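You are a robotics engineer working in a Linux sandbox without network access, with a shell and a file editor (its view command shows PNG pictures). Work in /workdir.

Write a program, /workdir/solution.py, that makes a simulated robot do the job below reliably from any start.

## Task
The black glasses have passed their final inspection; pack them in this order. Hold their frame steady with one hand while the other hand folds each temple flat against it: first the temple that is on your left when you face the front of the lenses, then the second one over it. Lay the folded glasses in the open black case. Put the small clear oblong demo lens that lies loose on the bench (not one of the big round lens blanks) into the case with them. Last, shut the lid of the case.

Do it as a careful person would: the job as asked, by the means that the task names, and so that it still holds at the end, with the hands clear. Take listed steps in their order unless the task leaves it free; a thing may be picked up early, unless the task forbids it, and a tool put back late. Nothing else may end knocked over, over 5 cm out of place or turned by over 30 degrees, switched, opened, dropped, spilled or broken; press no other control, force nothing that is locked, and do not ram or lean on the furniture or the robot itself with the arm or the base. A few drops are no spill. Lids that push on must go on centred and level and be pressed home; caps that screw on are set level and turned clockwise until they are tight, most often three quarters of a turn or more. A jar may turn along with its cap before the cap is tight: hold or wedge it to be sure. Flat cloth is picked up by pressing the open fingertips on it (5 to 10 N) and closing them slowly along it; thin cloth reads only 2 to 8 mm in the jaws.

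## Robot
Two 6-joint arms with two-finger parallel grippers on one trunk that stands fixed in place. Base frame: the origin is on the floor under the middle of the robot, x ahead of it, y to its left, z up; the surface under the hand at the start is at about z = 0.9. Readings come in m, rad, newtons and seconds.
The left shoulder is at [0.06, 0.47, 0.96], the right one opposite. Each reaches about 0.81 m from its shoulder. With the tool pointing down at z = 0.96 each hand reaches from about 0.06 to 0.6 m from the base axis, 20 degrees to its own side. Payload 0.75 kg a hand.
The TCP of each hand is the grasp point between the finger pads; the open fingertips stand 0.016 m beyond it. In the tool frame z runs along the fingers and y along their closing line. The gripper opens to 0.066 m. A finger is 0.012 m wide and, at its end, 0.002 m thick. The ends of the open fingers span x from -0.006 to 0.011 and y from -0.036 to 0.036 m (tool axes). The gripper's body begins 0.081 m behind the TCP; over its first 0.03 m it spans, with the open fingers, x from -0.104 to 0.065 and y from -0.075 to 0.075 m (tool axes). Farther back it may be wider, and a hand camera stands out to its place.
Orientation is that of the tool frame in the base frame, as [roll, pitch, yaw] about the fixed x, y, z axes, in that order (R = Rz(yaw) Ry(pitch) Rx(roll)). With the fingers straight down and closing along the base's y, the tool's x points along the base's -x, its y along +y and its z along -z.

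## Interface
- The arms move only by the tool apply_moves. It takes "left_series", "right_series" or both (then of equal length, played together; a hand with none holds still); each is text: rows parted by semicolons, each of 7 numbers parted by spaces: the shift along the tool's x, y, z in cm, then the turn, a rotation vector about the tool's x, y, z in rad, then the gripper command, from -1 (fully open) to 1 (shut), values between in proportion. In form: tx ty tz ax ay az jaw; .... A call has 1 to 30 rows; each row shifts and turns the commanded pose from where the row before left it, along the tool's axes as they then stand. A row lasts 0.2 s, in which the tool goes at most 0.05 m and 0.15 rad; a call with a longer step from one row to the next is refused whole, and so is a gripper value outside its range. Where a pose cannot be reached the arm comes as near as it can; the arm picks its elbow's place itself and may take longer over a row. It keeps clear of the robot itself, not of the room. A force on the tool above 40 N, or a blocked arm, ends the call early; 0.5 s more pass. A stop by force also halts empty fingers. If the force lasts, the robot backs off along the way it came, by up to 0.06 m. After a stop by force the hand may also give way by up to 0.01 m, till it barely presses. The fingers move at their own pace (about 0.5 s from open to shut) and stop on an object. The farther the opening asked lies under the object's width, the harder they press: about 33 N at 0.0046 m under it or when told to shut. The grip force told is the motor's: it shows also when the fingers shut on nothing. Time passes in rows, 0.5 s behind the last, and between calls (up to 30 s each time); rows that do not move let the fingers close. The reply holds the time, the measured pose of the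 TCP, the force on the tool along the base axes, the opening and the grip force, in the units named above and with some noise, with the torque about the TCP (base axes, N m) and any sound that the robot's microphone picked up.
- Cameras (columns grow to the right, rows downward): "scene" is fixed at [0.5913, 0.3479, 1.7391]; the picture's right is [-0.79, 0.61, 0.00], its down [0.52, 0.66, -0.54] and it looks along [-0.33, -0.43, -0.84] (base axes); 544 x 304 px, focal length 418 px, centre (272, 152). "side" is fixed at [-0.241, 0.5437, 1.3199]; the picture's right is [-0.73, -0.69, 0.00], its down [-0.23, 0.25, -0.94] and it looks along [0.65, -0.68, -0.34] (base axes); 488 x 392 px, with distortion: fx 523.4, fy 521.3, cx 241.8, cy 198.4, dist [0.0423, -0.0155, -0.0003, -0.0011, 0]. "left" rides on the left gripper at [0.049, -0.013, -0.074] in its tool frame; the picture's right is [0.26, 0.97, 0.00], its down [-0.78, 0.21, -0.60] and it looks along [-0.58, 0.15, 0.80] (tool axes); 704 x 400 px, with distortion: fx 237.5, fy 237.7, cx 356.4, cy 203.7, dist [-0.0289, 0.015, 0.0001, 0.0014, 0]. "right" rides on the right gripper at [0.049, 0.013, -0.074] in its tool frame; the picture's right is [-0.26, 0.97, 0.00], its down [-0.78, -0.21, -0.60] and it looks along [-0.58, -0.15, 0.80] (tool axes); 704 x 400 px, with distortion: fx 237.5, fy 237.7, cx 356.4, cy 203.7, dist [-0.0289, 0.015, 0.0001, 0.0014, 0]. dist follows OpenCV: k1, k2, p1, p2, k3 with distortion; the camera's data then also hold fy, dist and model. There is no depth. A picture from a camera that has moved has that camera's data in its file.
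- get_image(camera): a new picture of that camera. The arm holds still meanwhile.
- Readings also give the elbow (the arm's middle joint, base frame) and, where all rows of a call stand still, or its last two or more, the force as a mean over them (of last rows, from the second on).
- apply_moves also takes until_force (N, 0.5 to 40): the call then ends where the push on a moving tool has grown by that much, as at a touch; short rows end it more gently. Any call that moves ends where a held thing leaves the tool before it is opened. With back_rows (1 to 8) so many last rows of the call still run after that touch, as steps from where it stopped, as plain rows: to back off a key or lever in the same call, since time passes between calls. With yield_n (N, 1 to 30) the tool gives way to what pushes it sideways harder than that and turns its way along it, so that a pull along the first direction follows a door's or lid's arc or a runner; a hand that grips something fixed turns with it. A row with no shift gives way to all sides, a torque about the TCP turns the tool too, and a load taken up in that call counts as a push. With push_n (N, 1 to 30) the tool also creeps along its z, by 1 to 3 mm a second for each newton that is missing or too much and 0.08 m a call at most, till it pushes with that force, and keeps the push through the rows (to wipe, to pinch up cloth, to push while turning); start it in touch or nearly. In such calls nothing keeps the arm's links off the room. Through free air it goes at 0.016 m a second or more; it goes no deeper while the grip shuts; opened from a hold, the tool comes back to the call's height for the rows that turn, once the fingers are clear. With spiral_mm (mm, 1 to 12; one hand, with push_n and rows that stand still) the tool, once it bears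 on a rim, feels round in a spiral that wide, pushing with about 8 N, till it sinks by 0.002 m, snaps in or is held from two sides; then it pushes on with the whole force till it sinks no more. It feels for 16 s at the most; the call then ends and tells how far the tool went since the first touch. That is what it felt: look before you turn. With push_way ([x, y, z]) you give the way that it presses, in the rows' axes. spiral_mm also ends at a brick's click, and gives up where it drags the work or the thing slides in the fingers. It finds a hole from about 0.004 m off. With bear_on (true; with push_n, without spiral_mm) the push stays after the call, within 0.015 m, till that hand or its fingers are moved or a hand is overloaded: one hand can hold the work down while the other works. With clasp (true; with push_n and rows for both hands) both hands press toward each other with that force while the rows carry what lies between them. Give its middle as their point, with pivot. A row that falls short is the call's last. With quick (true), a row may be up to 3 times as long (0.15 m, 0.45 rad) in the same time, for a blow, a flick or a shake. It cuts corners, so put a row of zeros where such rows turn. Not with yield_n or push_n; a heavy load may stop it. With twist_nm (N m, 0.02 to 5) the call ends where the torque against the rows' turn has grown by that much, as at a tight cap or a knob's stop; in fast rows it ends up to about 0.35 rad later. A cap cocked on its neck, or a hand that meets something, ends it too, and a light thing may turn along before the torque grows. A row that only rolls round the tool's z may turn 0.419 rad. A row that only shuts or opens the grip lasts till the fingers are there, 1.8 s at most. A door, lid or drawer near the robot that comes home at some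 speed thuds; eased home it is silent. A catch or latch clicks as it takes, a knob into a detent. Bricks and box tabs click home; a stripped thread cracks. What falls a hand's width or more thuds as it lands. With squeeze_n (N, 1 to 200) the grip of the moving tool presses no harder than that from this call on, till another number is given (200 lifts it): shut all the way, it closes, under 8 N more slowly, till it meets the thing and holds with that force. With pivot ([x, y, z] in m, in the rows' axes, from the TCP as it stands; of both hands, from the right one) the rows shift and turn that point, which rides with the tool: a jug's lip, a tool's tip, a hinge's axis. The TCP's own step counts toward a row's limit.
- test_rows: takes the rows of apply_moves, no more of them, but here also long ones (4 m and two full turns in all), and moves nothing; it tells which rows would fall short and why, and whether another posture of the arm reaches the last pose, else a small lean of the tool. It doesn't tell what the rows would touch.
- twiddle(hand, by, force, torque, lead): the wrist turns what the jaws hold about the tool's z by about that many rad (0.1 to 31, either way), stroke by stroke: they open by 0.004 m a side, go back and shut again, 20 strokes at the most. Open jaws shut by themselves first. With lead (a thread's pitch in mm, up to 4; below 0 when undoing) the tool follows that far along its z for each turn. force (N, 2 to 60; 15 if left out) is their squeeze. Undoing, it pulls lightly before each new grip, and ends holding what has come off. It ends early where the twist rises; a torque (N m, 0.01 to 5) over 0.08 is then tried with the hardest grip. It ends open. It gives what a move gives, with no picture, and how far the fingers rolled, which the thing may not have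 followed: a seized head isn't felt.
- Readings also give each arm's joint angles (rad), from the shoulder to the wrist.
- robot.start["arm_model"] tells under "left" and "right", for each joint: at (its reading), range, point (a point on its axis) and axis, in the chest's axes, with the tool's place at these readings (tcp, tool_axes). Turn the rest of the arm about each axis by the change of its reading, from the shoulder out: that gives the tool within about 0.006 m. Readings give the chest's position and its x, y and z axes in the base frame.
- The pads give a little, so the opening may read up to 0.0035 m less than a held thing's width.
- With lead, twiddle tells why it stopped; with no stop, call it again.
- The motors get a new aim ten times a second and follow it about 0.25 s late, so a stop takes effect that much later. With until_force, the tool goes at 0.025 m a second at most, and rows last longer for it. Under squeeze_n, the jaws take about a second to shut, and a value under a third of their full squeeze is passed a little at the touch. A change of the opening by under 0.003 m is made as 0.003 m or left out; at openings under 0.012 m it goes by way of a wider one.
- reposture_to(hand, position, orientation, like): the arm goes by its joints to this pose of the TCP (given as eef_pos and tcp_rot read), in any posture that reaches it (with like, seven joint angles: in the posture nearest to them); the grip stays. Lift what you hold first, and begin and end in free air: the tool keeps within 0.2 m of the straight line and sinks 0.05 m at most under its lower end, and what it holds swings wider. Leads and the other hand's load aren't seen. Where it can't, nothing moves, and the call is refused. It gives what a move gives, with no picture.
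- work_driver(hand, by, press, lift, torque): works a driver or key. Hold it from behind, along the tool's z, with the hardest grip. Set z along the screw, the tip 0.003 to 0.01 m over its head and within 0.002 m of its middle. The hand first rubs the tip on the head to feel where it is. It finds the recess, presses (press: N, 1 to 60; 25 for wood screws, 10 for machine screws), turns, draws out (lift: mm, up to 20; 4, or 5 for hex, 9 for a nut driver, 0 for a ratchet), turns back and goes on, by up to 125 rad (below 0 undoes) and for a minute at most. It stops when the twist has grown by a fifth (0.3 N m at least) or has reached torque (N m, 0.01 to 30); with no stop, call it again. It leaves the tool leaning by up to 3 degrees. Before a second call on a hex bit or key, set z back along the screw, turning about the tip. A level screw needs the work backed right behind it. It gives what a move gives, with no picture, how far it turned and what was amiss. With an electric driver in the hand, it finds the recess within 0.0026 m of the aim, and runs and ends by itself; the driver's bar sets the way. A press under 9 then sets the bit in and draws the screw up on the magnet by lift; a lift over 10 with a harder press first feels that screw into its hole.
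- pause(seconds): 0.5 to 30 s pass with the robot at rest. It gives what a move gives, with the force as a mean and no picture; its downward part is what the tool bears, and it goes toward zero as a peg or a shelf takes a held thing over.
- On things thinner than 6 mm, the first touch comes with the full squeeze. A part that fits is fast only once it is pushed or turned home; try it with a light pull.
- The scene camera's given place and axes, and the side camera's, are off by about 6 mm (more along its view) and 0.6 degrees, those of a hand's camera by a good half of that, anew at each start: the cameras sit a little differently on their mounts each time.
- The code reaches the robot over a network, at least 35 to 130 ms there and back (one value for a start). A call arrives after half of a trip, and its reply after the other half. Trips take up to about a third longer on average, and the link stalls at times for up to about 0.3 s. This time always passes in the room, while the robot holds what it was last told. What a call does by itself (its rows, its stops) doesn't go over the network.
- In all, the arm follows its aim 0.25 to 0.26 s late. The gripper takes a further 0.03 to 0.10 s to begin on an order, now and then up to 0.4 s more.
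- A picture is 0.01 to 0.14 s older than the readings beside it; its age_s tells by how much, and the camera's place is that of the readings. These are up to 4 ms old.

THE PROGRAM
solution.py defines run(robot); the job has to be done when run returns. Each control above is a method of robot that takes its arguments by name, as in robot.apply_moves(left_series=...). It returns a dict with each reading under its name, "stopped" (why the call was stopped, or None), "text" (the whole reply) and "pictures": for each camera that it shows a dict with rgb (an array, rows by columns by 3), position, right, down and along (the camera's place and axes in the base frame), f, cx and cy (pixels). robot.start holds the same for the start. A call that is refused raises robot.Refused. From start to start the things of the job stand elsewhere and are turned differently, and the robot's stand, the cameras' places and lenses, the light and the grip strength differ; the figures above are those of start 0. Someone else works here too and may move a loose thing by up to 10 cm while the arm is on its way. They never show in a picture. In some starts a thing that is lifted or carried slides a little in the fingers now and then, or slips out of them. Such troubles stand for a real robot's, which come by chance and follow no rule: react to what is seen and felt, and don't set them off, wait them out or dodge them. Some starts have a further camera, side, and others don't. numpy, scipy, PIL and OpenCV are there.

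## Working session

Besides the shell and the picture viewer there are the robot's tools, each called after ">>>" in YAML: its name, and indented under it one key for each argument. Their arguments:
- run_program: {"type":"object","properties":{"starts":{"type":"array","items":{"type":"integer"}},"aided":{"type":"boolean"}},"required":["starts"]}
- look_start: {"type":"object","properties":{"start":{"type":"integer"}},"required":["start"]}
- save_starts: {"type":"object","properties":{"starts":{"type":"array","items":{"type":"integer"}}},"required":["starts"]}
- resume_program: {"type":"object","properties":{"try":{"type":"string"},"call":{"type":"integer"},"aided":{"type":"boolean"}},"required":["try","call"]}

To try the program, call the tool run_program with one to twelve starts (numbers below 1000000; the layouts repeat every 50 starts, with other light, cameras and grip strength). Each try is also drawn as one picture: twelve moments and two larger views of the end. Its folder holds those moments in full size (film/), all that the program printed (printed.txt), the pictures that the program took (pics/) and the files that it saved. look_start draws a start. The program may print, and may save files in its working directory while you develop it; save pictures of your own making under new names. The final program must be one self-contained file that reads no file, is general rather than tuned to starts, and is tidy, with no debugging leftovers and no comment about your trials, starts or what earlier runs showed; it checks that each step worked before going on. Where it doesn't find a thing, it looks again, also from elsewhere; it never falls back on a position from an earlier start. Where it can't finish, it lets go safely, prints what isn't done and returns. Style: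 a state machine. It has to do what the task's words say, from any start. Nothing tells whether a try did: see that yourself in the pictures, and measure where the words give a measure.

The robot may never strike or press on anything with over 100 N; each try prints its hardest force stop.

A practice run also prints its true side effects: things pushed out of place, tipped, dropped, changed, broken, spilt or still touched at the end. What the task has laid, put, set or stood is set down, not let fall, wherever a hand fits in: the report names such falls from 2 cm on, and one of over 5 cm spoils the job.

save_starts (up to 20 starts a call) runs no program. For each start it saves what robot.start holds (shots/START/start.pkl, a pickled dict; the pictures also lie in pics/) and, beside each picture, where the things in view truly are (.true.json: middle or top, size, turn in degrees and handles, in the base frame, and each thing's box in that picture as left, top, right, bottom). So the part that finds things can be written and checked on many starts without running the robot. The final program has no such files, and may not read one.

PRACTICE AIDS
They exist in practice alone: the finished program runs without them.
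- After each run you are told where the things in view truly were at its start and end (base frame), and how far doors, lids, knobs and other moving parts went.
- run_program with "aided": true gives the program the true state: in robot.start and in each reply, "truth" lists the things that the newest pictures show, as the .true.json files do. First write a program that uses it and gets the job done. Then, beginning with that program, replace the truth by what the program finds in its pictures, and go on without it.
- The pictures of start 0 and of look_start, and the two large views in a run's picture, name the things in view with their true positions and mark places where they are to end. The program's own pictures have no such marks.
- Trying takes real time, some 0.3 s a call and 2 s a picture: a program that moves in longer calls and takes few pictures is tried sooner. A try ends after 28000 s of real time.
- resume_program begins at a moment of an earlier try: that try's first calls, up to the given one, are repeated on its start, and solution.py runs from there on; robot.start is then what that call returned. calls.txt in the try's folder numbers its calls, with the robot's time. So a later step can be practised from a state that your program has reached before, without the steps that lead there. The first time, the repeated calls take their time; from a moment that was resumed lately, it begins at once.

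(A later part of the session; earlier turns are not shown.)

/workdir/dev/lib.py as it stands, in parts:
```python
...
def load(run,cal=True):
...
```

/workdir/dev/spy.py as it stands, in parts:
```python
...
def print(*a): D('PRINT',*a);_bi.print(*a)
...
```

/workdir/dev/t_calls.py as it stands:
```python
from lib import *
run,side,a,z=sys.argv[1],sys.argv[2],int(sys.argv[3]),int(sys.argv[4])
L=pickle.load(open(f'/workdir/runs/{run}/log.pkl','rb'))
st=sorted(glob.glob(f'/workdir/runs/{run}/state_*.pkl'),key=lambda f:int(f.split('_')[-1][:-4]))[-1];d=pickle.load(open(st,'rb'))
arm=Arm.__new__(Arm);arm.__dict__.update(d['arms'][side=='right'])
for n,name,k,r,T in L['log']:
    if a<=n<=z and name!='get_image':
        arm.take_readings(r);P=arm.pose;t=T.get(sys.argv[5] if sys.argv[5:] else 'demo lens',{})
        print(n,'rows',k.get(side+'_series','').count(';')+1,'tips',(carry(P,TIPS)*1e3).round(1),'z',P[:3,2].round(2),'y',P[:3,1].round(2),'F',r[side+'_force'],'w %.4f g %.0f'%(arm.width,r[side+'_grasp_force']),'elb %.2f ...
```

```bash
cd /workdir/dev && python3 t_calls.py 040_start160 right 121 147; python3 - <<'E'
import pickle,numpy as np
L=pickle.load(open('/workdir/runs/040_start160/log.pkl','rb'))
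for n,name,k,r,T in L['log']:
    if 128<=n<=134 and name!='get_image': print(n,np.round(r['right_joint angles'],3),r['right_elbow'],r['right_wrist_torque'])
E
ls ../runs/040_start160/pics | sed -n '30,50p'
```

```text
122 rows 14 tips [ 388.2   45.9 1002.1] z [ 0.31  0.25 -0.92] y [ 0.6  -0.8  -0.02] F [-15.3, -27.5, -12.2] w 0.0506 g 12 elb 0.79 [ 380.   40. 1004.] -53.0 13
124 rows 4 tips [407.1  65.9 954.8] z [ 0.33  0.27 -0.9 ] y [ 0.59 -0.81 -0.03] F [-14.5, -26.0, -4.3] w 0.0506 g 11 elb 0.79 [399.  60. 956.] -54.0 15
125 rows 2 tips [404.9  66.8 949.4] z [ 0.32  0.28 -0.91] y [ 0.59 -0.81 -0.04] F [16.8, 29.9, 3.9] w 0.0506 g 11 elb 0.81 [397.  61. 951.] -54.0 14
126 rows 2 tips [403.3  64.3 955.4] z [ 0.32  0.28 -0.91] y [ 0.59 -0.81 -0.04] F [16.6, 28.3, 3.1] w 0.0506 g 11 elb 0.82 [395.  58. 957.] -54.0 15
127 rows 2 tips [402.8  64.1 956. ] z [ 0.32  0.27 -0.91] y [ 0.59 -0.81 -0.04] F [-10.3, -19.3, -3.6] w 0.0506 g 12 elb 0.81 [395.  58. 957.] -54.0 15
128 rows 2 tips [403.5  67.8 955.7] z [ 0.32  0.29 -0.9 ] y [ 0.59 -0.81 -0.05] F [-7.0, -12.3, 0.0] w 0.0505 g 12 elb 0.81 [396.  62. 957.] -53.0 15
129 rows 2 tips [402.2  64.6 951.5] z [ 0.31  0.27 -0.91] y [ 0.58 -0.81 -0.04] F [-9.4, -15.4, -2.8] w 0.0505 g 12 elb 0.81 [394.  58. 953.] -54.0 14
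131 rows 5 tips [403.   66.5 926.8] z [ 0.25  0.19 -0.95] y [ 0.6 -0.8 -0. ] F [-18.7, -32.2, -7.8] w 0.0506 g 11 elb 0.58 [395.  60. 929.] -53.0 8
132 rows 4 tips [405.1  64.8 917.6] z [ 0.26  0.19 -0.95] y [ 0.59 -0.81 -0.  ] F [-12.4, -21.0, -6.7] w 0.0505 g 12 elb 0.64 [398.  59. 920.] -53.0 8
133 rows 4 tips [404.5  63.8 928.3] z [ 0.27  0.21 -0.94] y [ 0.59 -0.81 -0.01] F [-17.6, -30.7, -7.2] w 0.0505 g 12 elb 0.69 [397.  57. 930.] -53.0 10
135 rows 5 tips [387.   50.8 988.2] z [ 0.38  0.28 -0.88] y [ 0.59 -0.8   0.  ] F [10.4, 17.9, 1.8] w 0.0505 g 11 elb 0.95 [379.  45. 989.] -53.0 17
137 rows 4 tips [403.3  65.7 951.2] z [ 0.38  0.27 -0.88] y [ 0.59 -0.81  0.  ] F [-9.6, -16.5, -2.8] w 0.0505 g 11 elb 0.88 [396.  59. 952.] -54.0 17
138 rows 2 tips [406.4  65.5 950.6] z [ 0.38  0.28 -0.88] y [ 0.59 -0.81  0.  ] F [13.3, 27.0, 1.6] w 0.0505 g 12 elb 0.89 [399.  59. 952.] -54.0 18
139 rows 2 tips [403.5  66.2 957.5] z [ 0.38  0.28 -0.88] y [ 0.59 -0.81 -0.  ] F [16.6, 30.3, 4.7] w 0.0505 g 12 elb 0.89 [396.  60. 958.] -53.0 18
140 rows 2 tips [403.6  66.  957.6] z [ 0.39  0.28 -0.88] y [ 0.59 -0.81 -0.  ] F [-3.5, -7.0, 0.8] w 0.0505 g 12 elb 0.89 [396.  59. 959.] -53.0 18
141 rows 2 tips [403.   65.2 954.7] z [ 0.38  0.28 -0.88] y [ 0.59 -0.81 -0.01] F [5.0, 10.2, 7.0] w 0.0505 g 12 elb 0.90 [395.  59. 956.] -54.0 18
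143 rows 5 tips [403.5  66.8 931.2] z [ 0.38  0.28 -0.88] y [ 0.59 -0.81 -0.  ] F [1.1, 6.3, 7.2] w 0.0505 g 12 elb 0.94 [396.  60. 932.] -53.0 17
144 rows 2 tips [405.2  64.6 927.4] z [ 0.37  0.28 -0.89] y [ 0.59 -0.81 -0.01] F [8.8, 17.0, 0.4] w 0.0505 g 12 elb 0.95 [397.  59. 929.] -53.0 17
145 rows 4 tips [404.8  64.8 915.6] z [ 0.37  0.27 -0.89] y [ 0.59 -0.81  0.  ] F [3.5, 6.2, 7.6] w 0.0505 g 12 elb 0.97 [397.  59. 917.] -53.0 17
146 rows 2 tips [404.4  64.7 915.3] z [ 0.37  0.27 -0.89] y [ 0.59 -0.81  0.  ] F [-0.9, -0.9, 0.1] w 0.0655 g 0 elb 0.97 [393.  56. 911.] -52.0 21
147 rows 5 tips [403.2  63.5 950.3] z [ 0.37  0.27 -0.89] y [ 0.6  -0.8   0.01] F [1.3, 1.0, -8.9] w 0.0655 g 0 elb 0.88 [393.  56. 911.] -52.0 21
128 [ 1.061  0.737  0.     0.808 -0.185  1.182 -2.669] [0.18, -0.2559, 1.142] [-0.44, 0.09, -0.05]
129 [ 1.059  0.742  0.     0.803 -0.18   1.203 -2.667] [0.1809, -0.2549, 1.1407] [-0.01, 0.07, 0.0]
131 [ 1.056  0.892  0.     0.578 -0.161  1.381 -2.714] [0.1928, -0.234, 1.1021] [0.27, -0.26, 0.01]
132 [ 1.054  0.881  0.     0.63  -0.166  1.337 -2.704] [0.193, -0.236, 1.105] [0.33, -0.12, 0.09]
133 [ 1.054  0.836  0.     0.686 -0.168  1.3   -2.697] [0.19, -0.2419, 1.1171] [0.39, -0.12, 0.01]
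019_left.png
020_right.json
020_right.png
022_left.json
022_left.png
023_right.json
023_right.png
026_left.json
026_left.png
027_right.json
027_right.png
032_right.json
032_right.png
034_right.json
034_right.png
040_right.json
040_right.png
046_right.json
046_right.png
050_left.json
050_left.png
```

>>> run_program:
  starts: [165,166,167,168,169,170,171,172,173,174,175,176]
  aided: true

```text
start 165: the program ran to its end; ended at 344 s after 192 calls; force stops 0; side effects: none; picture: runs/041_start165/film.png
truly, at the start (base frame, m): glasses middle [0.492, -0.064, 0.918], turned 107.0 degrees; left temple middle [0.444, -0.152, 0.907], turned to 0.0 degrees (shut 0.0, open 89.0); right temple middle [0.404, -0.017, 0.907], turned to 0.0 degrees (shut 0.0, open 89.0); black glasses case top [0.507, 0.21, 0.903], turned -92.0 degrees; demo lens middle [0.414, -0.197, 0.902], turned 173.0 degrees; glasses case middle [0.509, 0.21, 0.915], turned -92.0 degrees; black case lid middle [0.584, 0.207, 0.946], turned to 138.0 degrees (shut 0.0, open 138.0); spray button middle [0.62, 0.064, 0.982], slid to -0.0 (shut 0.0, open 0.005); lens envelope middle [0.597, -0.12, 0.9], turned -92.0 degrees; lens spray middle [0.62, 0.064, 0.938], turned -90.0 degrees; lens envelope middle [0.598, -0.028, 0.9], turned -92.0 degrees
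truly, at the end (base frame, m): glasses middle [0.523, 0.2, 0.921], turned 90.0 degrees; left temple middle [0.513, 0.198, 0.91], turned to 89.0 degrees (shut 0.0, open 89.0); right temple middle [0.508, 0.203, 0.91], turned to 85.2 degrees (shut 0.0, open 89.0); black glasses case top [0.507, 0.207, 0.903], turned -91.0 degrees; demo lens middle [0.494, 0.208, 0.91], turned 93.0 degrees; glasses case middle [0.509, 0.207, 0.915], turned -91.0 degrees; black case lid middle [0.576, 0.206, 0.959], turned to 116.2 degrees (shut 0.0, open 138.0); lens cloth middle [0.412, -0.625, 0.901], its own corners [[0.4, -0.551, 0.903], [0.348, -0.665, 0.902], [0.423, -0.697, 0.903], [0.472, -0.584, 0.9]], 97% lying open; order card middle [0.591, -0.517, 1.148], turned -89.0 degrees; paper towel middle [0.517, 0.59, 0.902], its own corners [[0.433, 0.703, 0.904], [0.424, 0.485, 0.901], [0.601, 0.477, 0.9], [0.61, 0.696, 0.9]], 100% lying open; used lens block middle [0.484, -0.655, 0.904], turned -90.0 degrees
truly, parts that move: left temple turns from 0 (shut) to 89 (open) degrees: 0 at the start, 0 to 89 on the way, 89 at the end; right temple turns from 0 (shut) to 89 (open) degrees: 0 at the start, 0 to 85.2 on the way, 85.2 at the end; black case lid turns from 0 (shut) to 138 (open) degrees: 138 at the start, 116.2 to 138 on the way, 116.2 at the end; spray button slides from 0 (shut) to 5 (open) mm: -0 at the start, -0 to -0 on the way, -0 at the end; pliers handle turns from 0 (shut) to 30 (open) degrees: 0 at the start, 0 to 0 on the way, 0 at the end
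RAISE_LID: there is no clear grip on the lid
RAISE_LID: there is no clear grip on the lid
RAISE_LID: there is no clear grip on the lid
RAISE_LID: there is no clear grip on the lid
RAISE_LID: there is no clear grip on the lid
RAISE_LID: there is no clear grip on the lid
Not done: shutting the lid.

start 166: the program ran to its end; ended at 379 s after 216 calls; force stops 0; side effects: none; picture: runs/041_start166/film.png
truly, at the start (base frame, m): glasses middle [0.374, -0.041, 0.918], turned -109.0 degrees; left temple middle [0.464, 0.001, 0.907], turned to 0.0 degrees (shut 0.0, open 89.0); right temple middle [0.418, -0.131, 0.907], turned to 0.0 degrees (shut 0.0, open 89.0); black glasses case top [0.507, 0.262, 0.903], turned -62.0 degrees; demo lens middle [0.451, -0.222, 0.902], turned 30.0 degrees; glasses case middle [0.508, 0.263, 0.915], turned -62.0 degrees; black case lid middle [0.575, 0.299, 0.946], turned to 138.0 degrees (shut 0.0, open 138.0); order card middle [0.591, -0.517, 1.148], turned -89.0 degrees; lens cloth middle [0.412, -0.625, 0.901], its own corners [[0.4, -0.551, 0.903], [0.348, -0.665, 0.902], [0.423, -0.697, 0.903], [0.473, -0.584, 0.9]], 97% lying open; used lens block middle [0.484, -0.655, 0.904], turned -90.0 degrees; spray button middle [0.62, 0.064, 0.982], slid to -0.0 (shut 0.0, open 0.005); lens spray middle [0.62, 0.064, 0.938], turned -90.0 degrees
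truly, at the end (base frame, m): glasses middle [0.514, 0.263, 0.921], turned -60.0 degrees; left temple middle [0.522, 0.27, 0.91], turned to 89.0 degrees (shut 0.0, open 89.0); right temple middle [0.528, 0.268, 0.91], turned to 85.2 degrees (shut 0.0, open 89.0); black glasses case top [0.508, 0.261, 0.903], turned -60.0 degrees; demo lens middle [0.528, 0.273, 0.916], turned 120.0 degrees; glasses case middle [0.51, 0.261, 0.915], turned -60.0 degrees; black case lid middle [0.509, 0.261, 0.944], turned to 0.2 degrees (shut 0.0, open 138.0); lens cloth middle [0.412, -0.625, 0.901], its own corners [[0.4, -0.551, 0.903], [0.348, -0.665, 0.902], [0.423, -0.697, 0.903], [0.473, -0.584, 0.9]], 97% lying open; order card middle [0.591, -0.517, 1.148], turned -89.0 degrees; paper towel middle [0.517, 0.591, 0.902], its own corners [[0.433, 0.703, 0.904], [0.424, 0.485, 0.901], [0.6, 0.477, 0.9], [0.61, 0.696, 0.9]], 100% lying open
truly, parts that move: left temple turns from 0 (shut) to 89 (open) degrees: 0 at the start, 0 to 89 on the way, 89 at the end; right temple turns from 0 (shut) to 89 (open) degrees: 0 at the start, 0 to 85.2 on the way, 85.2 at the end; black case lid turns from 0 (shut) to 138 (open) degrees: 138 at the start, 0.2 to 138 on the way, 0.2 at the end; spray button slides from 0 (shut) to 5 (open) mm: -0 at the start, -0 to -0 on the way, -0 at the end; pliers handle turns from 0 (shut) to 30 (open) degrees: 0 at the start, 0 to 0 on the way, 0 at the end; edger window slides from 0 (shut) to 200 (open) mm: -0 at the start, -0 to -0 on the way, -0 at the end; edger start button slides from 0 (shut) to 2 (open) mm: -0 at the start, -0 to -0 on the way, -0 at the end
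TAKE_LENS: lost track of the demo lens: seen elsewhere
The glasses and the lens are packed, and the case is shut.

start 167: the program ran to its end; ended at 297 s after 160 calls; force stops 0; side effects: none; picture: runs/041_start167/film.png
truly, at the start (base frame, m): glasses middle [0.438, -0.128, 0.918], turned 127.0 degrees; left temple middle [0.423, -0.227, 0.907], turned to 0.0 degrees (shut 0.0, open 89.0); right temple middle [0.339, -0.114, 0.907], turned to 0.0 degrees (shut 0.0, open 89.0); black glasses case top [0.369, 0.095, 0.903], turned -1.0 degrees; demo lens middle [0.37, -0.327, 0.902], turned 53.0 degrees; glasses case middle [0.369, 0.097, 0.915], turned -1.0 degrees; black case lid middle [0.371, 0.172, 0.946], turned to 138.0 degrees (shut 0.0, open 138.0); spray button middle [0.57, 0.014, 0.982], slid to -0.0 (shut 0.0, open 0.005); lens spray middle [0.57, 0.014, 0.938], turned -90.0 degrees; lens envelope middle [0.547, -0.17, 0.9], turned -91.0 degrees; lens envelope middle [0.548, -0.078, 0.9], turned -92.0 degrees; lid middle [0.656, -0.05, 1.037], turned -82.0 degrees; precision screwdriver middle [0.609, -0.028, 0.904], turned -29.0 degrees; rinse bottle middle [0.656, -0.05, 0.97], turned -82.0 degrees
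truly, at the end (base frame, m): glasses middle [0.367, 0.098, 0.921], turned -180.0 degrees; left temple middle [0.369, 0.088, 0.91], turned to 89.0 degrees (shut 0.0, open 89.0); right temple middle [0.365, 0.083, 0.91], turned to 85.2 degrees (shut 0.0, open 89.0); black glasses case top [0.367, 0.086, 0.903], turned -1.0 degrees; demo lens middle [0.363, 0.073, 0.911], turned 179.0 degrees; glasses case middle [0.367, 0.088, 0.915], turned -1.0 degrees; black case lid middle [0.367, 0.087, 0.944], turned to 0.2 degrees (shut 0.0, open 138.0); paper towel middle [0.467, 0.541, 0.902], its own corners [[0.383, 0.653, 0.904], [0.374, 0.435, 0.901], [0.55, 0.427, 0.9], [0.56, 0.646, 0.9]], 100% lying open; order card middle [0.541, -0.567, 1.148], turned -89.0 degrees; lens cloth middle [0.362, -0.675, 0.901], its own corners [[0.35, -0.601, 0.903], [0.298, -0.715, 0.902], [0.373, -0.747, 0.903], [0.423, -0.634, 0.9]], 97% lying open; lens envelope middle [0.547, -0.17, 0.9], turned -91.0 degrees; edger window middle [0.621, 0.547, 1.207], slid to -0.0 (shut 0.0, open 0.2); backing strip middle [0.634, -0.296, 0.9], turned -94.0 degrees; pliers handle middle [0.639, -0.295, 0.905], turned to 0.0 degrees (shut 0.0, open 30.0)
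truly, parts that move: left temple turns from 0 (shut) to 89 (open) degrees: 0 at the start, 0 to 89 on the way, 89 at the end; right temple turns from 0 (shut) to 89 (open) degrees: 0 at the start, 0 to 85.2 on the way, 85.2 at the end; black case lid turns from 0 (shut) to 138 (open) degrees: 138 at the start, 0.2 to 138 on the way, 0.2 at the end; spray button slides from 0 (shut) to 5 (open) mm: -0 at the start, -0 to -0 on the way, -0 at the end; pliers handle turns from 0 (shut) to 30 (open) degrees: 0 at the start, 0 to 0 on the way, 0 at the end; edger window slides from 0 (shut) to 200 (open) mm: -0 at the start, -0 to -0 on the way, -0 at the end
The glasses and the lens are packed, and the case is shut.

start 168: the program ran to its end; ended at 331 s after 180 calls; force stops 0; side effects: none; picture: runs/041_start168/film.png
truly, at the start (base frame, m): glasses middle [0.358, -0.014, 0.918], turned -87.0 degrees; left temple middle [0.425, 0.06, 0.907], turned to 0.0 degrees (shut 0.0, open 89.0); right temple middle [0.433, -0.08, 0.907], turned to 0.0 degrees (shut 0.0, open 89.0); black glasses case top [0.493, 0.163, 0.903], turned 49.0 degrees; demo lens middle [0.483, -0.188, 0.902], turned -157.0 degrees; glasses case middle [0.492, 0.164, 0.915], turned 49.0 degrees; black case lid middle [0.435, 0.214, 0.946], turned to 138.0 degrees (shut 0.0, open 138.0); lens cloth middle [0.462, -0.575, 0.901], its own corners [[0.45, -0.501, 0.903], [0.398, -0.615, 0.902], [0.473, -0.647, 0.903], [0.523, -0.534, 0.9]], 97% lying open; order card middle [0.641, -0.467, 1.148], turned -89.0 degrees; used lens block middle [0.534, -0.605, 0.904], turned -90.0 degrees; spray button middle [0.67, 0.114, 0.982], slid to -0.0 (shut 0.0, open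 0.005); lens spray middle [0.67, 0.114, 0.938], turned -90.0 degrees
truly, at the end (base frame, m): glasses middle [0.495, 0.158, 0.921], turned 48.0 degrees; left temple middle [0.486, 0.164, 0.91], turned to 88.9 degrees (shut 0.0, open 89.0); right temple middle [0.486, 0.17, 0.91], turned to 85.0 degrees (shut 0.0, open 89.0); black glasses case top [0.487, 0.162, 0.903], turned 48.0 degrees; demo lens middle [0.474, 0.175, 0.911], turned -130.0 degrees; glasses case middle [0.486, 0.163, 0.915], turned 48.0 degrees; black case lid middle [0.486, 0.163, 0.944], turned to 0.2 degrees (shut 0.0, open 138.0); lens cloth middle [0.462, -0.575, 0.901], its own corners [[0.45, -0.501, 0.903], [0.398, -0.615, 0.902], [0.473, -0.647, 0.903], [0.523, -0.534, 0.9]], 97% lying open; order card middle [0.641, -0.467, 1.148], turned -89.0 degrees; used lens block middle [0.534, -0.605, 0.904], turned -90.0 degrees
truly, parts that move: left temple turns from 0 (shut) to 89 (open) degrees: 0 at the start, 0 to 89 on the way, 88.9 at the end; right temple turns from 0 (shut) to 89 (open) degrees: 0 at the start, 0 to 85.2 on the way, 85 at the end; black case lid turns from 0 (shut) to 138 (open) degrees: 138 at the start, 0.2 to 138 on the way, 0.2 at the end; spray button slides from 0 (shut) to 5 (open) mm: -0 at the start, -0 to -0 on the way, -0 at the end; pliers handle turns from 0 (shut) to 30 (open) degrees: 0 at the start, 0 to 0 on the way, 0 at the end; edger window slides from 0 (shut) to 200 (open) mm: -0 at the start, -0 to -0 on the way, -0 at the end
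The glasses and the lens are packed, and the case is shut.

start 169: the program ran to its end; ended at 332 s after 184 calls; force stops 0; side effects: none; picture: runs/041_start169/film.png
truly, at the start (base frame, m): glasses middle [0.296, -0.111, 0.918], turned -79.0 degrees; left temple middle [0.353, -0.029, 0.907], turned to 0.0 degrees (shut 0.0, open 89.0); right temple middle [0.379, -0.167, 0.907], turned to 0.0 degrees (shut 0.0, open 89.0); black glasses case top [0.45, 0.189, 0.903], turned -26.0 degrees; demo lens middle [0.373, -0.2, 0.902], turned -30.0 degrees; glasses case middle [0.451, 0.19, 0.915], turned -26.0 degrees; black case lid middle [0.484, 0.258, 0.946], turned to 138.0 degrees (shut 0.0, open 138.0); spray button middle [0.57, 0.014, 0.982], slid to -0.0 (shut 0.0, open 0.005); lens envelope middle [0.547, -0.17, 0.9], turned -92.0 degrees; lens envelope middle [0.548, -0.078, 0.9], turned -92.0 degrees; lens spray middle [0.57, 0.014, 0.938], turned -90.0 degrees; lid middle [0.656, -0.05, 1.037], turned -82.0 degrees; rinse bottle middle [0.656, -0.05, 0.97], turned -82.0 degrees; precision screwdriver middle [0.609, -0.028, 0.904], turned -29.0 degrees
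truly, at the end (base frame, m): glasses middle [0.445, 0.176, 0.921], turned -28.0 degrees; left temple middle [0.448, 0.186, 0.91], turned to 89.0 degrees (shut 0.0, open 89.0); right temple middle [0.454, 0.188, 0.91], turned to 85.1 degrees (shut 0.0, open 89.0); black glasses case top [0.452, 0.183, 0.903], turned -27.0 degrees; demo lens middle [0.461, 0.199, 0.911], turned -26.0 degrees; glasses case middle [0.452, 0.184, 0.915], turned -27.0 degrees; black case lid middle [0.452, 0.184, 0.944], turned to 0.2 degrees (shut 0.0, open 138.0); paper towel middle [0.467, 0.54, 0.902], its own corners [[0.383, 0.653, 0.904], [0.374, 0.435, 0.901], [0.551, 0.427, 0.9], [0.56, 0.646, 0.9]], 100% lying open; order card middle [0.541, -0.567, 1.148], turned -89.0 degrees; lens cloth middle [0.362, -0.675, 0.901], its own corners [[0.35, -0.601, 0.903], [0.298, -0.715, 0.902], [0.373, -0.747, 0.903], [0.422, -0.634, 0.9]], 97% lying open; lens envelope middle [0.547, -0.17, 0.9], turned -92.0 degrees; edger window middle [0.621, 0.547, 1.207], slid to -0.0 (shut 0.0, open 0.2); backing strip middle [0.634, -0.296, 0.9], turned -94.0 degrees; pliers handle middle [0.639, -0.295, 0.905], turned to 0.0 degrees (shut 0.0, open 30.0)
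truly, parts that move: left temple turns from 0 (shut) to 89 (open) degrees: 0 at the start, 0 to 89 on the way, 89 at the end; right temple turns from 0 (shut) to 89 (open) degrees: 0 at the start, 0 to 85.1 on the way, 85.1 at the end; black case lid turns from 0 (shut) to 138 (open) degrees: 138 at the start, 0.2 to 138 on the way, 0.2 at the end; spray button slides from 0 (shut) to 5 (open) mm: -0 at the start, -0 to -0 on the way, -0 at the end; pliers handle turns from 0 (shut) to 30 (open) degrees: 0 at the start, 0 to 0 on the way, 0 at the end; edger window slides from 0 (shut) to 200 (open) mm: -0 at the start, -0 to -0 on the way, -0 at the end
TAKE_LENS: lost track of the demo lens: seen elsewhere
The glasses and the lens are packed, and the case is shut.

start 170: the program ran to its end; ended at 403 s after 226 calls; force stops 0; side effects: none; picture: runs/041_start170/film.png
truly, at the start (base frame, m): glasses middle [0.371, -0.027, 0.918], turned -46.0 degrees; left temple middle [0.374, 0.073, 0.907], turned to 0.0 degrees (shut 0.0, open 89.0); right temple middle [0.471, -0.029, 0.907], turned to 0.0 degrees (shut 0.0, open 89.0); black glasses case top [0.512, 0.16, 0.903], turned 169.0 degrees; demo lens middle [0.43, -0.227, 0.902], turned -114.0 degrees; glasses case middle [0.512, 0.158, 0.915], turned 169.0 degrees; black case lid middle [0.498, 0.084, 0.946], turned to 138.0 degrees (shut 0.0, open 138.0); spray button middle [0.62, 0.064, 0.982], slid to -0.0 (shut 0.0, open 0.005); lens spray middle [0.62, 0.064, 0.938], turned -90.0 degrees; lens envelope middle [0.597, -0.12, 0.9], turned -92.0 degrees; lens envelope middle [0.598, -0.028, 0.9], turned -92.0 degrees
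truly, at the end (base frame, m): glasses middle [0.508, 0.162, 0.921], turned -7.0 degrees; left temple middle [0.508, 0.173, 0.91], turned to 89.0 degrees (shut 0.0, open 89.0); right temple middle [0.512, 0.176, 0.91], turned to 85.2 degrees (shut 0.0, open 89.0); black glasses case top [0.51, 0.17, 0.903], turned 172.0 degrees; demo lens middle [0.516, 0.183, 0.912], turned 173.0 degrees; glasses case middle [0.51, 0.168, 0.915], turned 172.0 degrees; black case lid middle [0.51, 0.169, 0.944], turned to 0.2 degrees (shut 0.0, open 138.0); lens cloth middle [0.412, -0.625, 0.901], its own corners [[0.4, -0.551, 0.903], [0.348, -0.665, 0.902], [0.423, -0.697, 0.903], [0.472, -0.584, 0.9]], 97% lying open; order card middle [0.591, -0.517, 1.148], turned -89.0 degrees; paper towel middle [0.517, 0.59, 0.902], its own corners [[0.433, 0.703, 0.904], [0.424, 0.485, 0.901], [0.601, 0.477, 0.9], [0.61, 0.696, 0.9]], 100% lying open; used lens block middle [0.484, -0.655, 0.904], turned -90.0 degrees
truly, parts that move: left temple turns from 0 (shut) to 89 (open) degrees: 0 at the start, 0 to 89 on the way, 89 at the end; right temple turns from 0 (shut) to 89 (open) degrees: 0 at the start, 0 to 85.2 on the way, 85.2 at the end; black case lid turns from 0 (shut) to 138 (open) degrees: 138 at the start, 0.2 to 138 on the way, 0.2 at the end; spray button slides from 0 (shut) to 5 (open) mm: -0 at the start, -0 to -0 on the way, -0 at the end; pliers handle turns from 0 (shut) to 30 (open) degrees: 0 at the start, 0 to 0 on the way, 0 at the end
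CHECK_CASE: lost track of the demo lens: not seen in the case
The glasses and the lens are packed, and the case is shut.

start 171: the program ran to its end; ended at 350 s after 193 calls; force stops 0; side effects: none; picture: runs/041_start171/film.png
truly, at the start (base frame, m): glasses middle [0.398, 0.06, 0.918], turned -104.0 degrees; left temple middle [0.484, 0.111, 0.907], turned to 0.0 degrees (shut 0.0, open 89.0); right temple middle [0.451, -0.025, 0.907], turned to 0.0 degrees (shut 0.0, open 89.0); black glasses case top [0.45, 0.264, 0.903], turned -19.0 degrees; demo lens middle [0.476, -0.222, 0.902], turned -162.0 degrees; glasses case middle [0.45, 0.266, 0.915], turned -19.0 degrees; black case lid middle [0.475, 0.337, 0.946], turned to 138.0 degrees (shut 0.0, open 138.0); lens cloth middle [0.412, -0.525, 0.901], its own corners [[0.4, -0.451, 0.903], [0.348, -0.565, 0.902], [0.423, -0.597, 0.903], [0.473, -0.484, 0.9]], 97% lying open; order card middle [0.591, -0.417, 1.148], turned -89.0 degrees; used lens block middle [0.484, -0.555, 0.904], turned -90.0 degrees; spray button middle [0.62, 0.164, 0.982], slid to -0.0 (shut 0.0, open 0.005); lens spray middle [0.62, 0.164, 0.938], turned -90.0 degrees
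truly, at the end (base frame, m): glasses middle [0.455, 0.274, 0.921], turned 162.0 degrees; left temple middle [0.453, 0.263, 0.91], turned to 89.0 degrees (shut 0.0, open 89.0); right temple middle [0.448, 0.261, 0.91], turned to 85.2 degrees (shut 0.0, open 89.0); black glasses case top [0.452, 0.264, 0.903], turned -19.0 degrees; demo lens middle [0.446, 0.252, 0.91], turned -18.0 degrees; glasses case middle [0.452, 0.265, 0.915], turned -19.0 degrees; black case lid middle [0.452, 0.265, 0.944], turned to 0.2 degrees (shut 0.0, open 138.0); lens cloth middle [0.412, -0.525, 0.901], its own corners [[0.4, -0.451, 0.903], [0.348, -0.565, 0.902], [0.423, -0.597, 0.903], [0.473, -0.484, 0.9]], 97% lying open; used lens block middle [0.484, -0.555, 0.904], turned -90.0 degrees; order card middle [0.591, -0.417, 1.148], turned -89.0 degrees; spray button middle [0.62, 0.164, 0.982], slid to -0.0 (shut 0.0, open 0.005)
truly, parts that move: left temple turns from 0 (shut) to 89 (open) degrees: 0 at the start, 0 to 89 on the way, 89 at the end; right temple turns from 0 (shut) to 89 (open) degrees: 0 at the start, 0 to 85.2 on the way, 85.2 at the end; black case lid turns from 0 (shut) to 138 (open) degrees: 138 at the start, 0.2 to 138 on the way, 0.2 at the end; spray button slides from 0 (shut) to 5 (open) mm: -0 at the start, -0 to -0 on the way, -0 at the end; pliers handle turns from 0 (shut) to 30 (open) degrees: 0 at the start, 0 to 0 on the way, 0 at the end; edger window slides from 0 (shut) to 200 (open) mm: -0 at the start, -0 to -0 on the way, -0 at the end
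STOW_LENS: a move was cut short: stopped in row 18 (left hand): the held thing left the tool; the commanded pose is now the measured one
RECOVER: lost track of the demo lens: slipped out of the fingers
The glasses and the lens are packed, and the case is shut.

start 172: the program ran to its end; ended at 312 s after 185 calls; force stops 0; side effects: none; picture: runs/041_start172/film.png
truly, at the start (base frame, m): glasses middle [0.305, -0.062, 0.918], turned -101.0 degrees; left temple middle [0.389, -0.008, 0.907], turned to 0.0 degrees (shut 0.0, open 89.0); right temple middle [0.361, -0.145, 0.907], turned to 0.0 degrees (shut 0.0, open 89.0); black glasses case top [0.411, 0.161, 0.903], turned -164.0 degrees; demo lens middle [0.364, -0.3, 0.902], turned 118.0 degrees; glasses case middle [0.411, 0.159, 0.915], turned -164.0 degrees; black case lid middle [0.432, 0.087, 0.946], turned to 138.0 degrees (shut 0.0, open 138.0); spray button middle [0.57, 0.014, 0.982], slid to -0.0 (shut 0.0, open 0.005); lens envelope middle [0.547, -0.17, 0.9], turned -91.0 degrees; lens envelope middle [0.548, -0.078, 0.9], turned -92.0 degrees; lens spray middle [0.57, 0.014, 0.938], turned -90.0 degrees; lid middle [0.656, -0.05, 1.037], turned -82.0 degrees
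truly, at the end (base frame, m): glasses middle [0.407, 0.173, 0.921], turned -164.0 degrees; left temple middle [0.412, 0.163, 0.91], turned to 89.0 degrees (shut 0.0, open 89.0); right temple middle [0.409, 0.158, 0.91], turned to 85.2 degrees (shut 0.0, open 89.0); black glasses case top [0.407, 0.165, 0.903], turned -164.0 degrees; demo lens middle [0.411, 0.147, 0.911], turned -162.0 degrees; glasses case middle [0.408, 0.164, 0.915], turned -164.0 degrees; black case lid middle [0.408, 0.164, 0.944], turned to 0.2 degrees (shut 0.0, open 138.0); paper towel middle [0.467, 0.541, 0.902], its own corners [[0.383, 0.653, 0.904], [0.374, 0.435, 0.901], [0.55, 0.427, 0.9], [0.56, 0.646, 0.9]], 100% lying open; order card middle [0.541, -0.567, 1.148], turned -89.0 degrees; lens cloth middle [0.362, -0.675, 0.901], its own corners [[0.35, -0.601, 0.903], [0.298, -0.715, 0.902], [0.373, -0.747, 0.903], [0.423, -0.634, 0.9]], 97% lying open; lens envelope middle [0.547, -0.17, 0.9], turned -91.0 degrees; edger window middle [0.621, 0.547, 1.207], slid to -0.0 (shut 0.0, open 0.2); used lens block middle [0.434, -0.705, 0.904], turned -90.0 degrees; backing strip middle [0.634, -0.296, 0.9], turned -94.0 degrees; pliers handle middle [0.639, -0.295, 0.905], turned to 0.0 degrees (shut 0.0, open 30.0)
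truly, parts that move: left temple turns from 0 (shut) to 89 (open) degrees: 0 at the start, 0 to 89 on the way, 89 at the end; right temple turns from 0 (shut) to 89 (open) degrees: 0 at the start, 0 to 85.2 on the way, 85.2 at the end; black case lid turns from 0 (shut) to 138 (open) degrees: 138 at the start, 0.2 to 138 on the way, 0.2 at the end; spray button slides from 0 (shut) to 5 (open) mm: -0 at the start, -0 to -0 on the way, -0 at the end; pliers handle turns from 0 (shut) to 30 (open) degrees: 0 at the start, 0 to 0 on the way, 0 at the end; edger window slides from 0 (shut) to 200 (open) mm: -0 at the start, -0 to -0 on the way, -0 at the end
The glasses and the lens are packed, and the case is shut.

start 173: the program ran to its end; ended at 361 s after 210 calls; force stops 0; side effects: none; picture: runs/041_start173/film.png
truly, at the start (base frame, m): glasses middle [0.32, -0.09, 0.918], turned -60.0 degrees; left temple middle [0.347, 0.006, 0.907], turned to 0.0 degrees (shut 0.0, open 89.0); right temple middle [0.416, -0.116, 0.907], turned to 0.0 degrees (shut 0.0, open 89.0); black glasses case top [0.418, 0.188, 0.903], turned -138.0 degrees; demo lens middle [0.384, -0.231, 0.902], turned 85.0 degrees; glasses case middle [0.419, 0.187, 0.915], turned -138.0 degrees; black case lid middle [0.469, 0.13, 0.946], turned to 138.0 degrees (shut 0.0, open 138.0); spray button middle [0.57, 0.114, 0.982], slid to -0.0 (shut 0.0, open 0.005); lens envelope middle [0.547, -0.07, 0.9], turned -91.0 degrees; lens spray middle [0.57, 0.114, 0.938], turned -90.0 degrees; lens envelope middle [0.548, 0.022, 0.9], turned -92.0 degrees; lid middle [0.656, 0.05, 1.037], turned -82.0 degrees; precision screwdriver middle [0.609, 0.072, 0.904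], turned -29.0 degrees; order card middle [0.541, -0.467, 1.148], turned -89.0 degrees
truly, at the end (base frame, m): glasses middle [0.417, 0.195, 0.921], turned -138.0 degrees; left temple middle [0.426, 0.188, 0.91], turned to 89.0 degrees (shut 0.0, open 89.0); right temple middle [0.425, 0.182, 0.91], turned to 85.2 degrees (shut 0.0, open 89.0); black glasses case top [0.419, 0.189, 0.903], turned -139.0 degrees; demo lens middle [0.433, 0.176, 0.911], turned 44.0 degrees; glasses case middle [0.42, 0.188, 0.915], turned -139.0 degrees; black case lid middle [0.42, 0.188, 0.944], turned to 0.2 degrees (shut 0.0, open 138.0); lens cloth middle [0.362, -0.575, 0.901], its own corners [[0.35, -0.501, 0.903], [0.298, -0.615, 0.902], [0.373, -0.647, 0.903], [0.423, -0.534, 0.9]], 97% lying open; order card middle [0.541, -0.467, 1.148], turned -89.0 degrees; used lens block middle [0.434, -0.605, 0.904], turned -90.0 degrees; spray button middle [0.57, 0.114, 0.982], slid to -0.0 (shut 0.0, open 0.005); lens spray middle [0.57, 0.114, 0.938], turned -90.0 degrees
truly, parts that move: left temple turns from 0 (shut) to 89 (open) degrees: 0 at the start, 0 to 89 on the way, 89 at the end; right temple turns from 0 (shut) to 89 (open) degrees: 0 at the start, 0 to 85.2 on the way, 85.2 at the end; black case lid turns from 0 (shut) to 138 (open) degrees: 138 at the start, 0.2 to 138 on the way, 0.2 at the end; spray button slides from 0 (shut) to 5 (open) mm: -0 at the start, -0 to -0 on the way, -0 at the end; pliers handle turns from 0 (shut) to 30 (open) degrees: 0 at the start, 0 to 0 on the way, 0 at the end
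The glasses and the lens are packed, and the case is shut.

start 174: the program ran to its end; ended at 322 s after 180 calls; force stops 0; side effects: none; picture: runs/041_start174/film.png
truly, at the start (base frame, m): glasses middle [0.373, -0.046, 0.918], turned -64.0 degrees; left temple middle [0.406, 0.048, 0.907], turned to 0.0 degrees (shut 0.0, open 89.0); right temple middle [0.468, -0.077, 0.907], turned to 0.0 degrees (shut 0.0, open 89.0); black glasses case top [0.374, 0.155, 0.903], turned -26.0 degrees; demo lens middle [0.439, -0.201, 0.902], turned 81.0 degrees; glasses case middle [0.375, 0.156, 0.915], turned -26.0 degrees; black case lid middle [0.408, 0.224, 0.946], turned to 138.0 degrees (shut 0.0, open 138.0); spray button middle [0.62, 0.114, 0.982], slid to -0.0 (shut 0.0, open 0.005); lens spray middle [0.62, 0.114, 0.938], turned -90.0 degrees; lens envelope middle [0.597, -0.07, 0.9], turned -92.0 degrees; lens envelope middle [0.598, 0.022, 0.9], turned -92.0 degrees
truly, at the end (base frame, m): glasses middle [0.369, 0.139, 0.921], turned -25.0 degrees; left temple middle [0.372, 0.149, 0.91], turned to 89.0 degrees (shut 0.0, open 89.0); right temple middle [0.378, 0.151, 0.91], turned to 85.2 degrees (shut 0.0, open 89.0); black glasses case top [0.372, 0.149, 0.903], turned -27.0 degrees; demo lens middle [0.379, 0.166, 0.91], turned -25.0 degrees; glasses case middle [0.373, 0.15, 0.915], turned -27.0 degrees; black case lid middle [0.373, 0.15, 0.944], turned to 0.2 degrees (shut 0.0, open 138.0); lens cloth middle [0.412, -0.575, 0.901], its own corners [[0.4, -0.501, 0.903], [0.348, -0.615, 0.902], [0.423, -0.647, 0.903], [0.472, -0.534, 0.9]], 97% lying open; order card middle [0.591, -0.467, 1.148], turned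 -89.0 degrees; paper towel middle [0.517, 0.64, 0.902], its own corners [[0.433, 0.753, 0.904], [0.424, 0.535, 0.901], [0.601, 0.527, 0.9], [0.61, 0.746, 0.9]], 100% lying open
truly, parts that move: left temple turns from 0 (shut) to 89 (open) degrees: 0 at the start, 0 to 89 on the way, 89 at the end; right temple turns from 0 (shut) to 89 (open) degrees: 0 at the start, 0 to 85.2 on the way, 85.2 at the end; black case lid turns from 0 (shut) to 138 (open) degrees: 138 at the start, 0.2 to 138 on the way, 0.2 at the end; spray button slides from 0 (shut) to 5 (open) mm: -0 at the start, -0 to -0 on the way, -0 at the end; pliers handle turns from 0 (shut) to 30 (open) degrees: 0 at the start, 0 to 0 on the way, 0 at the end
The glasses and the lens are packed, and the case is shut.

start 175: the program ran to its end; ended at 360 s after 193 calls; force stops 0; side effects: none; picture: runs/041_start175/film.png
truly, at the start (base frame, m): glasses middle [0.317, -0.029, 0.918], turned -123.0 degrees; left temple middle [0.415, -0.01, 0.907], turned to 0.0 degrees (shut 0.0, open 89.0); right temple middle [0.338, -0.127, 0.907], turned to 0.0 degrees (shut 0.0, open 89.0); black glasses case top [0.442, 0.23, 0.903], turned 153.0 degrees; demo lens middle [0.363, -0.247, 0.902], turned 89.0 degrees; glasses case middle [0.441, 0.229, 0.915], turned 153.0 degrees; black case lid middle [0.406, 0.161, 0.946], turned to 138.0 degrees (shut 0.0, open 138.0); spray button middle [0.57, 0.064, 0.982], slid to -0.0 (shut 0.0, open 0.005); lens spray middle [0.57, 0.064, 0.938], turned -90.0 degrees; lens envelope middle [0.547, -0.12, 0.9], turned -91.0 degrees; lens envelope middle [0.548, -0.028, 0.9], turned -92.0 degrees; lid middle [0.656, 0.0, 1.037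], turned -82.0 degrees; precision screwdriver middle [0.609, 0.022, 0.904], turned -29.0 degrees; rinse bottle middle [0.656, 0.0, 0.97], turned -82.0 degrees
truly, at the end (base frame, m): glasses middle [0.436, 0.222, 0.921], turned -28.0 degrees; left temple middle [0.439, 0.233, 0.91], turned to 89.0 degrees (shut 0.0, open 89.0); right temple middle [0.445, 0.234, 0.91], turned to 85.1 degrees (shut 0.0, open 89.0); black glasses case top [0.441, 0.231, 0.903], turned 153.0 degrees; demo lens middle [0.447, 0.243, 0.911], turned -27.0 degrees; glasses case middle [0.441, 0.23, 0.915], turned 153.0 degrees; black case lid middle [0.441, 0.231, 0.944], turned to 0.2 degrees (shut 0.0, open 138.0); lens cloth middle [0.362, -0.625, 0.901], its own corners [[0.35, -0.551, 0.903], [0.298, -0.665, 0.902], [0.373, -0.697, 0.903], [0.423, -0.584, 0.9]], 97% lying open; order card middle [0.541, -0.517, 1.148], turned -89.0 degrees; paper towel middle [0.467, 0.591, 0.902], its own corners [[0.383, 0.703, 0.904], [0.374, 0.485, 0.901], [0.55, 0.477, 0.9], [0.56, 0.696, 0.9]], 100% lying open; lens envelope middle [0.547, -0.12, 0.9], turned -91.0 degrees
truly, parts that move: left temple turns from 0 (shut) to 89 (open) degrees: 0 at the start, 0 to 89 on the way, 89 at the end; right temple turns from 0 (shut) to 89 (open) degrees: 0 at the start, 0 to 85.2 on the way, 85.1 at the end; black case lid turns from 0 (shut) to 138 (open) degrees: 138 at the start, 0.2 to 138 on the way, 0.2 at the end; spray button slides from 0 (shut) to 5 (open) mm: -0 at the start, -0 to -0 on the way, -0 at the end; pliers handle turns from 0 (shut) to 30 (open) degrees: 0 at the start, 0 to 0 on the way, 0 at the end
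TAKE_GLASSES: a move was cut short: stopped in row 4 (left hand): the held thing left the tool; the commanded pose is now the measured one
RECOVER: lost track of the glasses: slipped out of the fingers
The glasses and the lens are packed, and the case is shut.

start 176: the program ran to its end; ended at 399 s after 221 calls; force stops 0; side effects: none; picture: runs/041_start176/film.png
truly, at the start (base frame, m): glasses middle [0.385, -0.068, 0.918], turned -91.0 degrees; left temple middle [0.457, 0.001, 0.907], turned to 0.0 degrees (shut 0.0, open 89.0); right temple middle [0.455, -0.139, 0.907], turned to 0.0 degrees (shut 0.0, open 89.0); black glasses case top [0.431, 0.128, 0.903], turned -144.0 degrees; demo lens middle [0.466, -0.188, 0.902], turned -22.0 degrees; glasses case middle [0.432, 0.127, 0.915], turned -144.0 degrees; black case lid middle [0.477, 0.066, 0.946], turned to 138.0 degrees (shut 0.0, open 138.0); spray button middle [0.62, 0.064, 0.982], slid to -0.0 (shut 0.0, open 0.005); lens spray middle [0.62, 0.064, 0.938], turned -90.0 degrees; lens envelope middle [0.597, -0.12, 0.9], turned -91.0 degrees; lens envelope middle [0.598, -0.028, 0.9], turned -92.0 degrees
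truly, at the end (base frame, m): glasses middle [0.42, 0.136, 0.921], turned -143.0 degrees; left temple middle [0.428, 0.129, 0.91], turned to 89.0 degrees (shut 0.0, open 89.0); right temple middle [0.427, 0.123, 0.91], turned to 85.1 degrees (shut 0.0, open 89.0); demo lens middle [0.437, 0.117, 0.911], turned 38.0 degrees; glasses case middle [0.428, 0.131, 0.915], turned -144.0 degrees; black case lid middle [0.428, 0.131, 0.944], turned to 0.2 degrees (shut 0.0, open 138.0); lens cloth middle [0.412, -0.625, 0.901], its own corners [[0.4, -0.551, 0.903], [0.348, -0.665, 0.902], [0.423, -0.697, 0.903], [0.473, -0.584, 0.9]], 97% lying open; order card middle [0.591, -0.517, 1.148], turned -89.0 degrees; paper towel middle [0.517, 0.591, 0.902], its own corners [[0.433, 0.703, 0.904], [0.424, 0.485, 0.901], [0.6, 0.477, 0.9], [0.61, 0.696, 0.9]], 100% lying open; used lens block middle [0.484, -0.655, 0.904], turned -90.0 degrees
truly, parts that move: left temple turns from 0 (shut) to 89 (open) degrees: 0 at the start, 0 to 89 on the way, 89 at the end; right temple turns from 0 (shut) to 89 (open) degrees: 0 at the start, 0 to 85.2 on the way, 85.1 at the end; black case lid turns from 0 (shut) to 138 (open) degrees: 138 at the start, 0.2 to 138 on the way, 0.2 at the end; spray button slides from 0 (shut) to 5 (open) mm: -0 at the start, -0 to -0 on the way, -0 at the end; pliers handle turns from 0 (shut) to 30 (open) degrees: 0 at the start, 0 to 0 on the way, 0 at the end
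The glasses and the lens are packed, and the case is shut.
```

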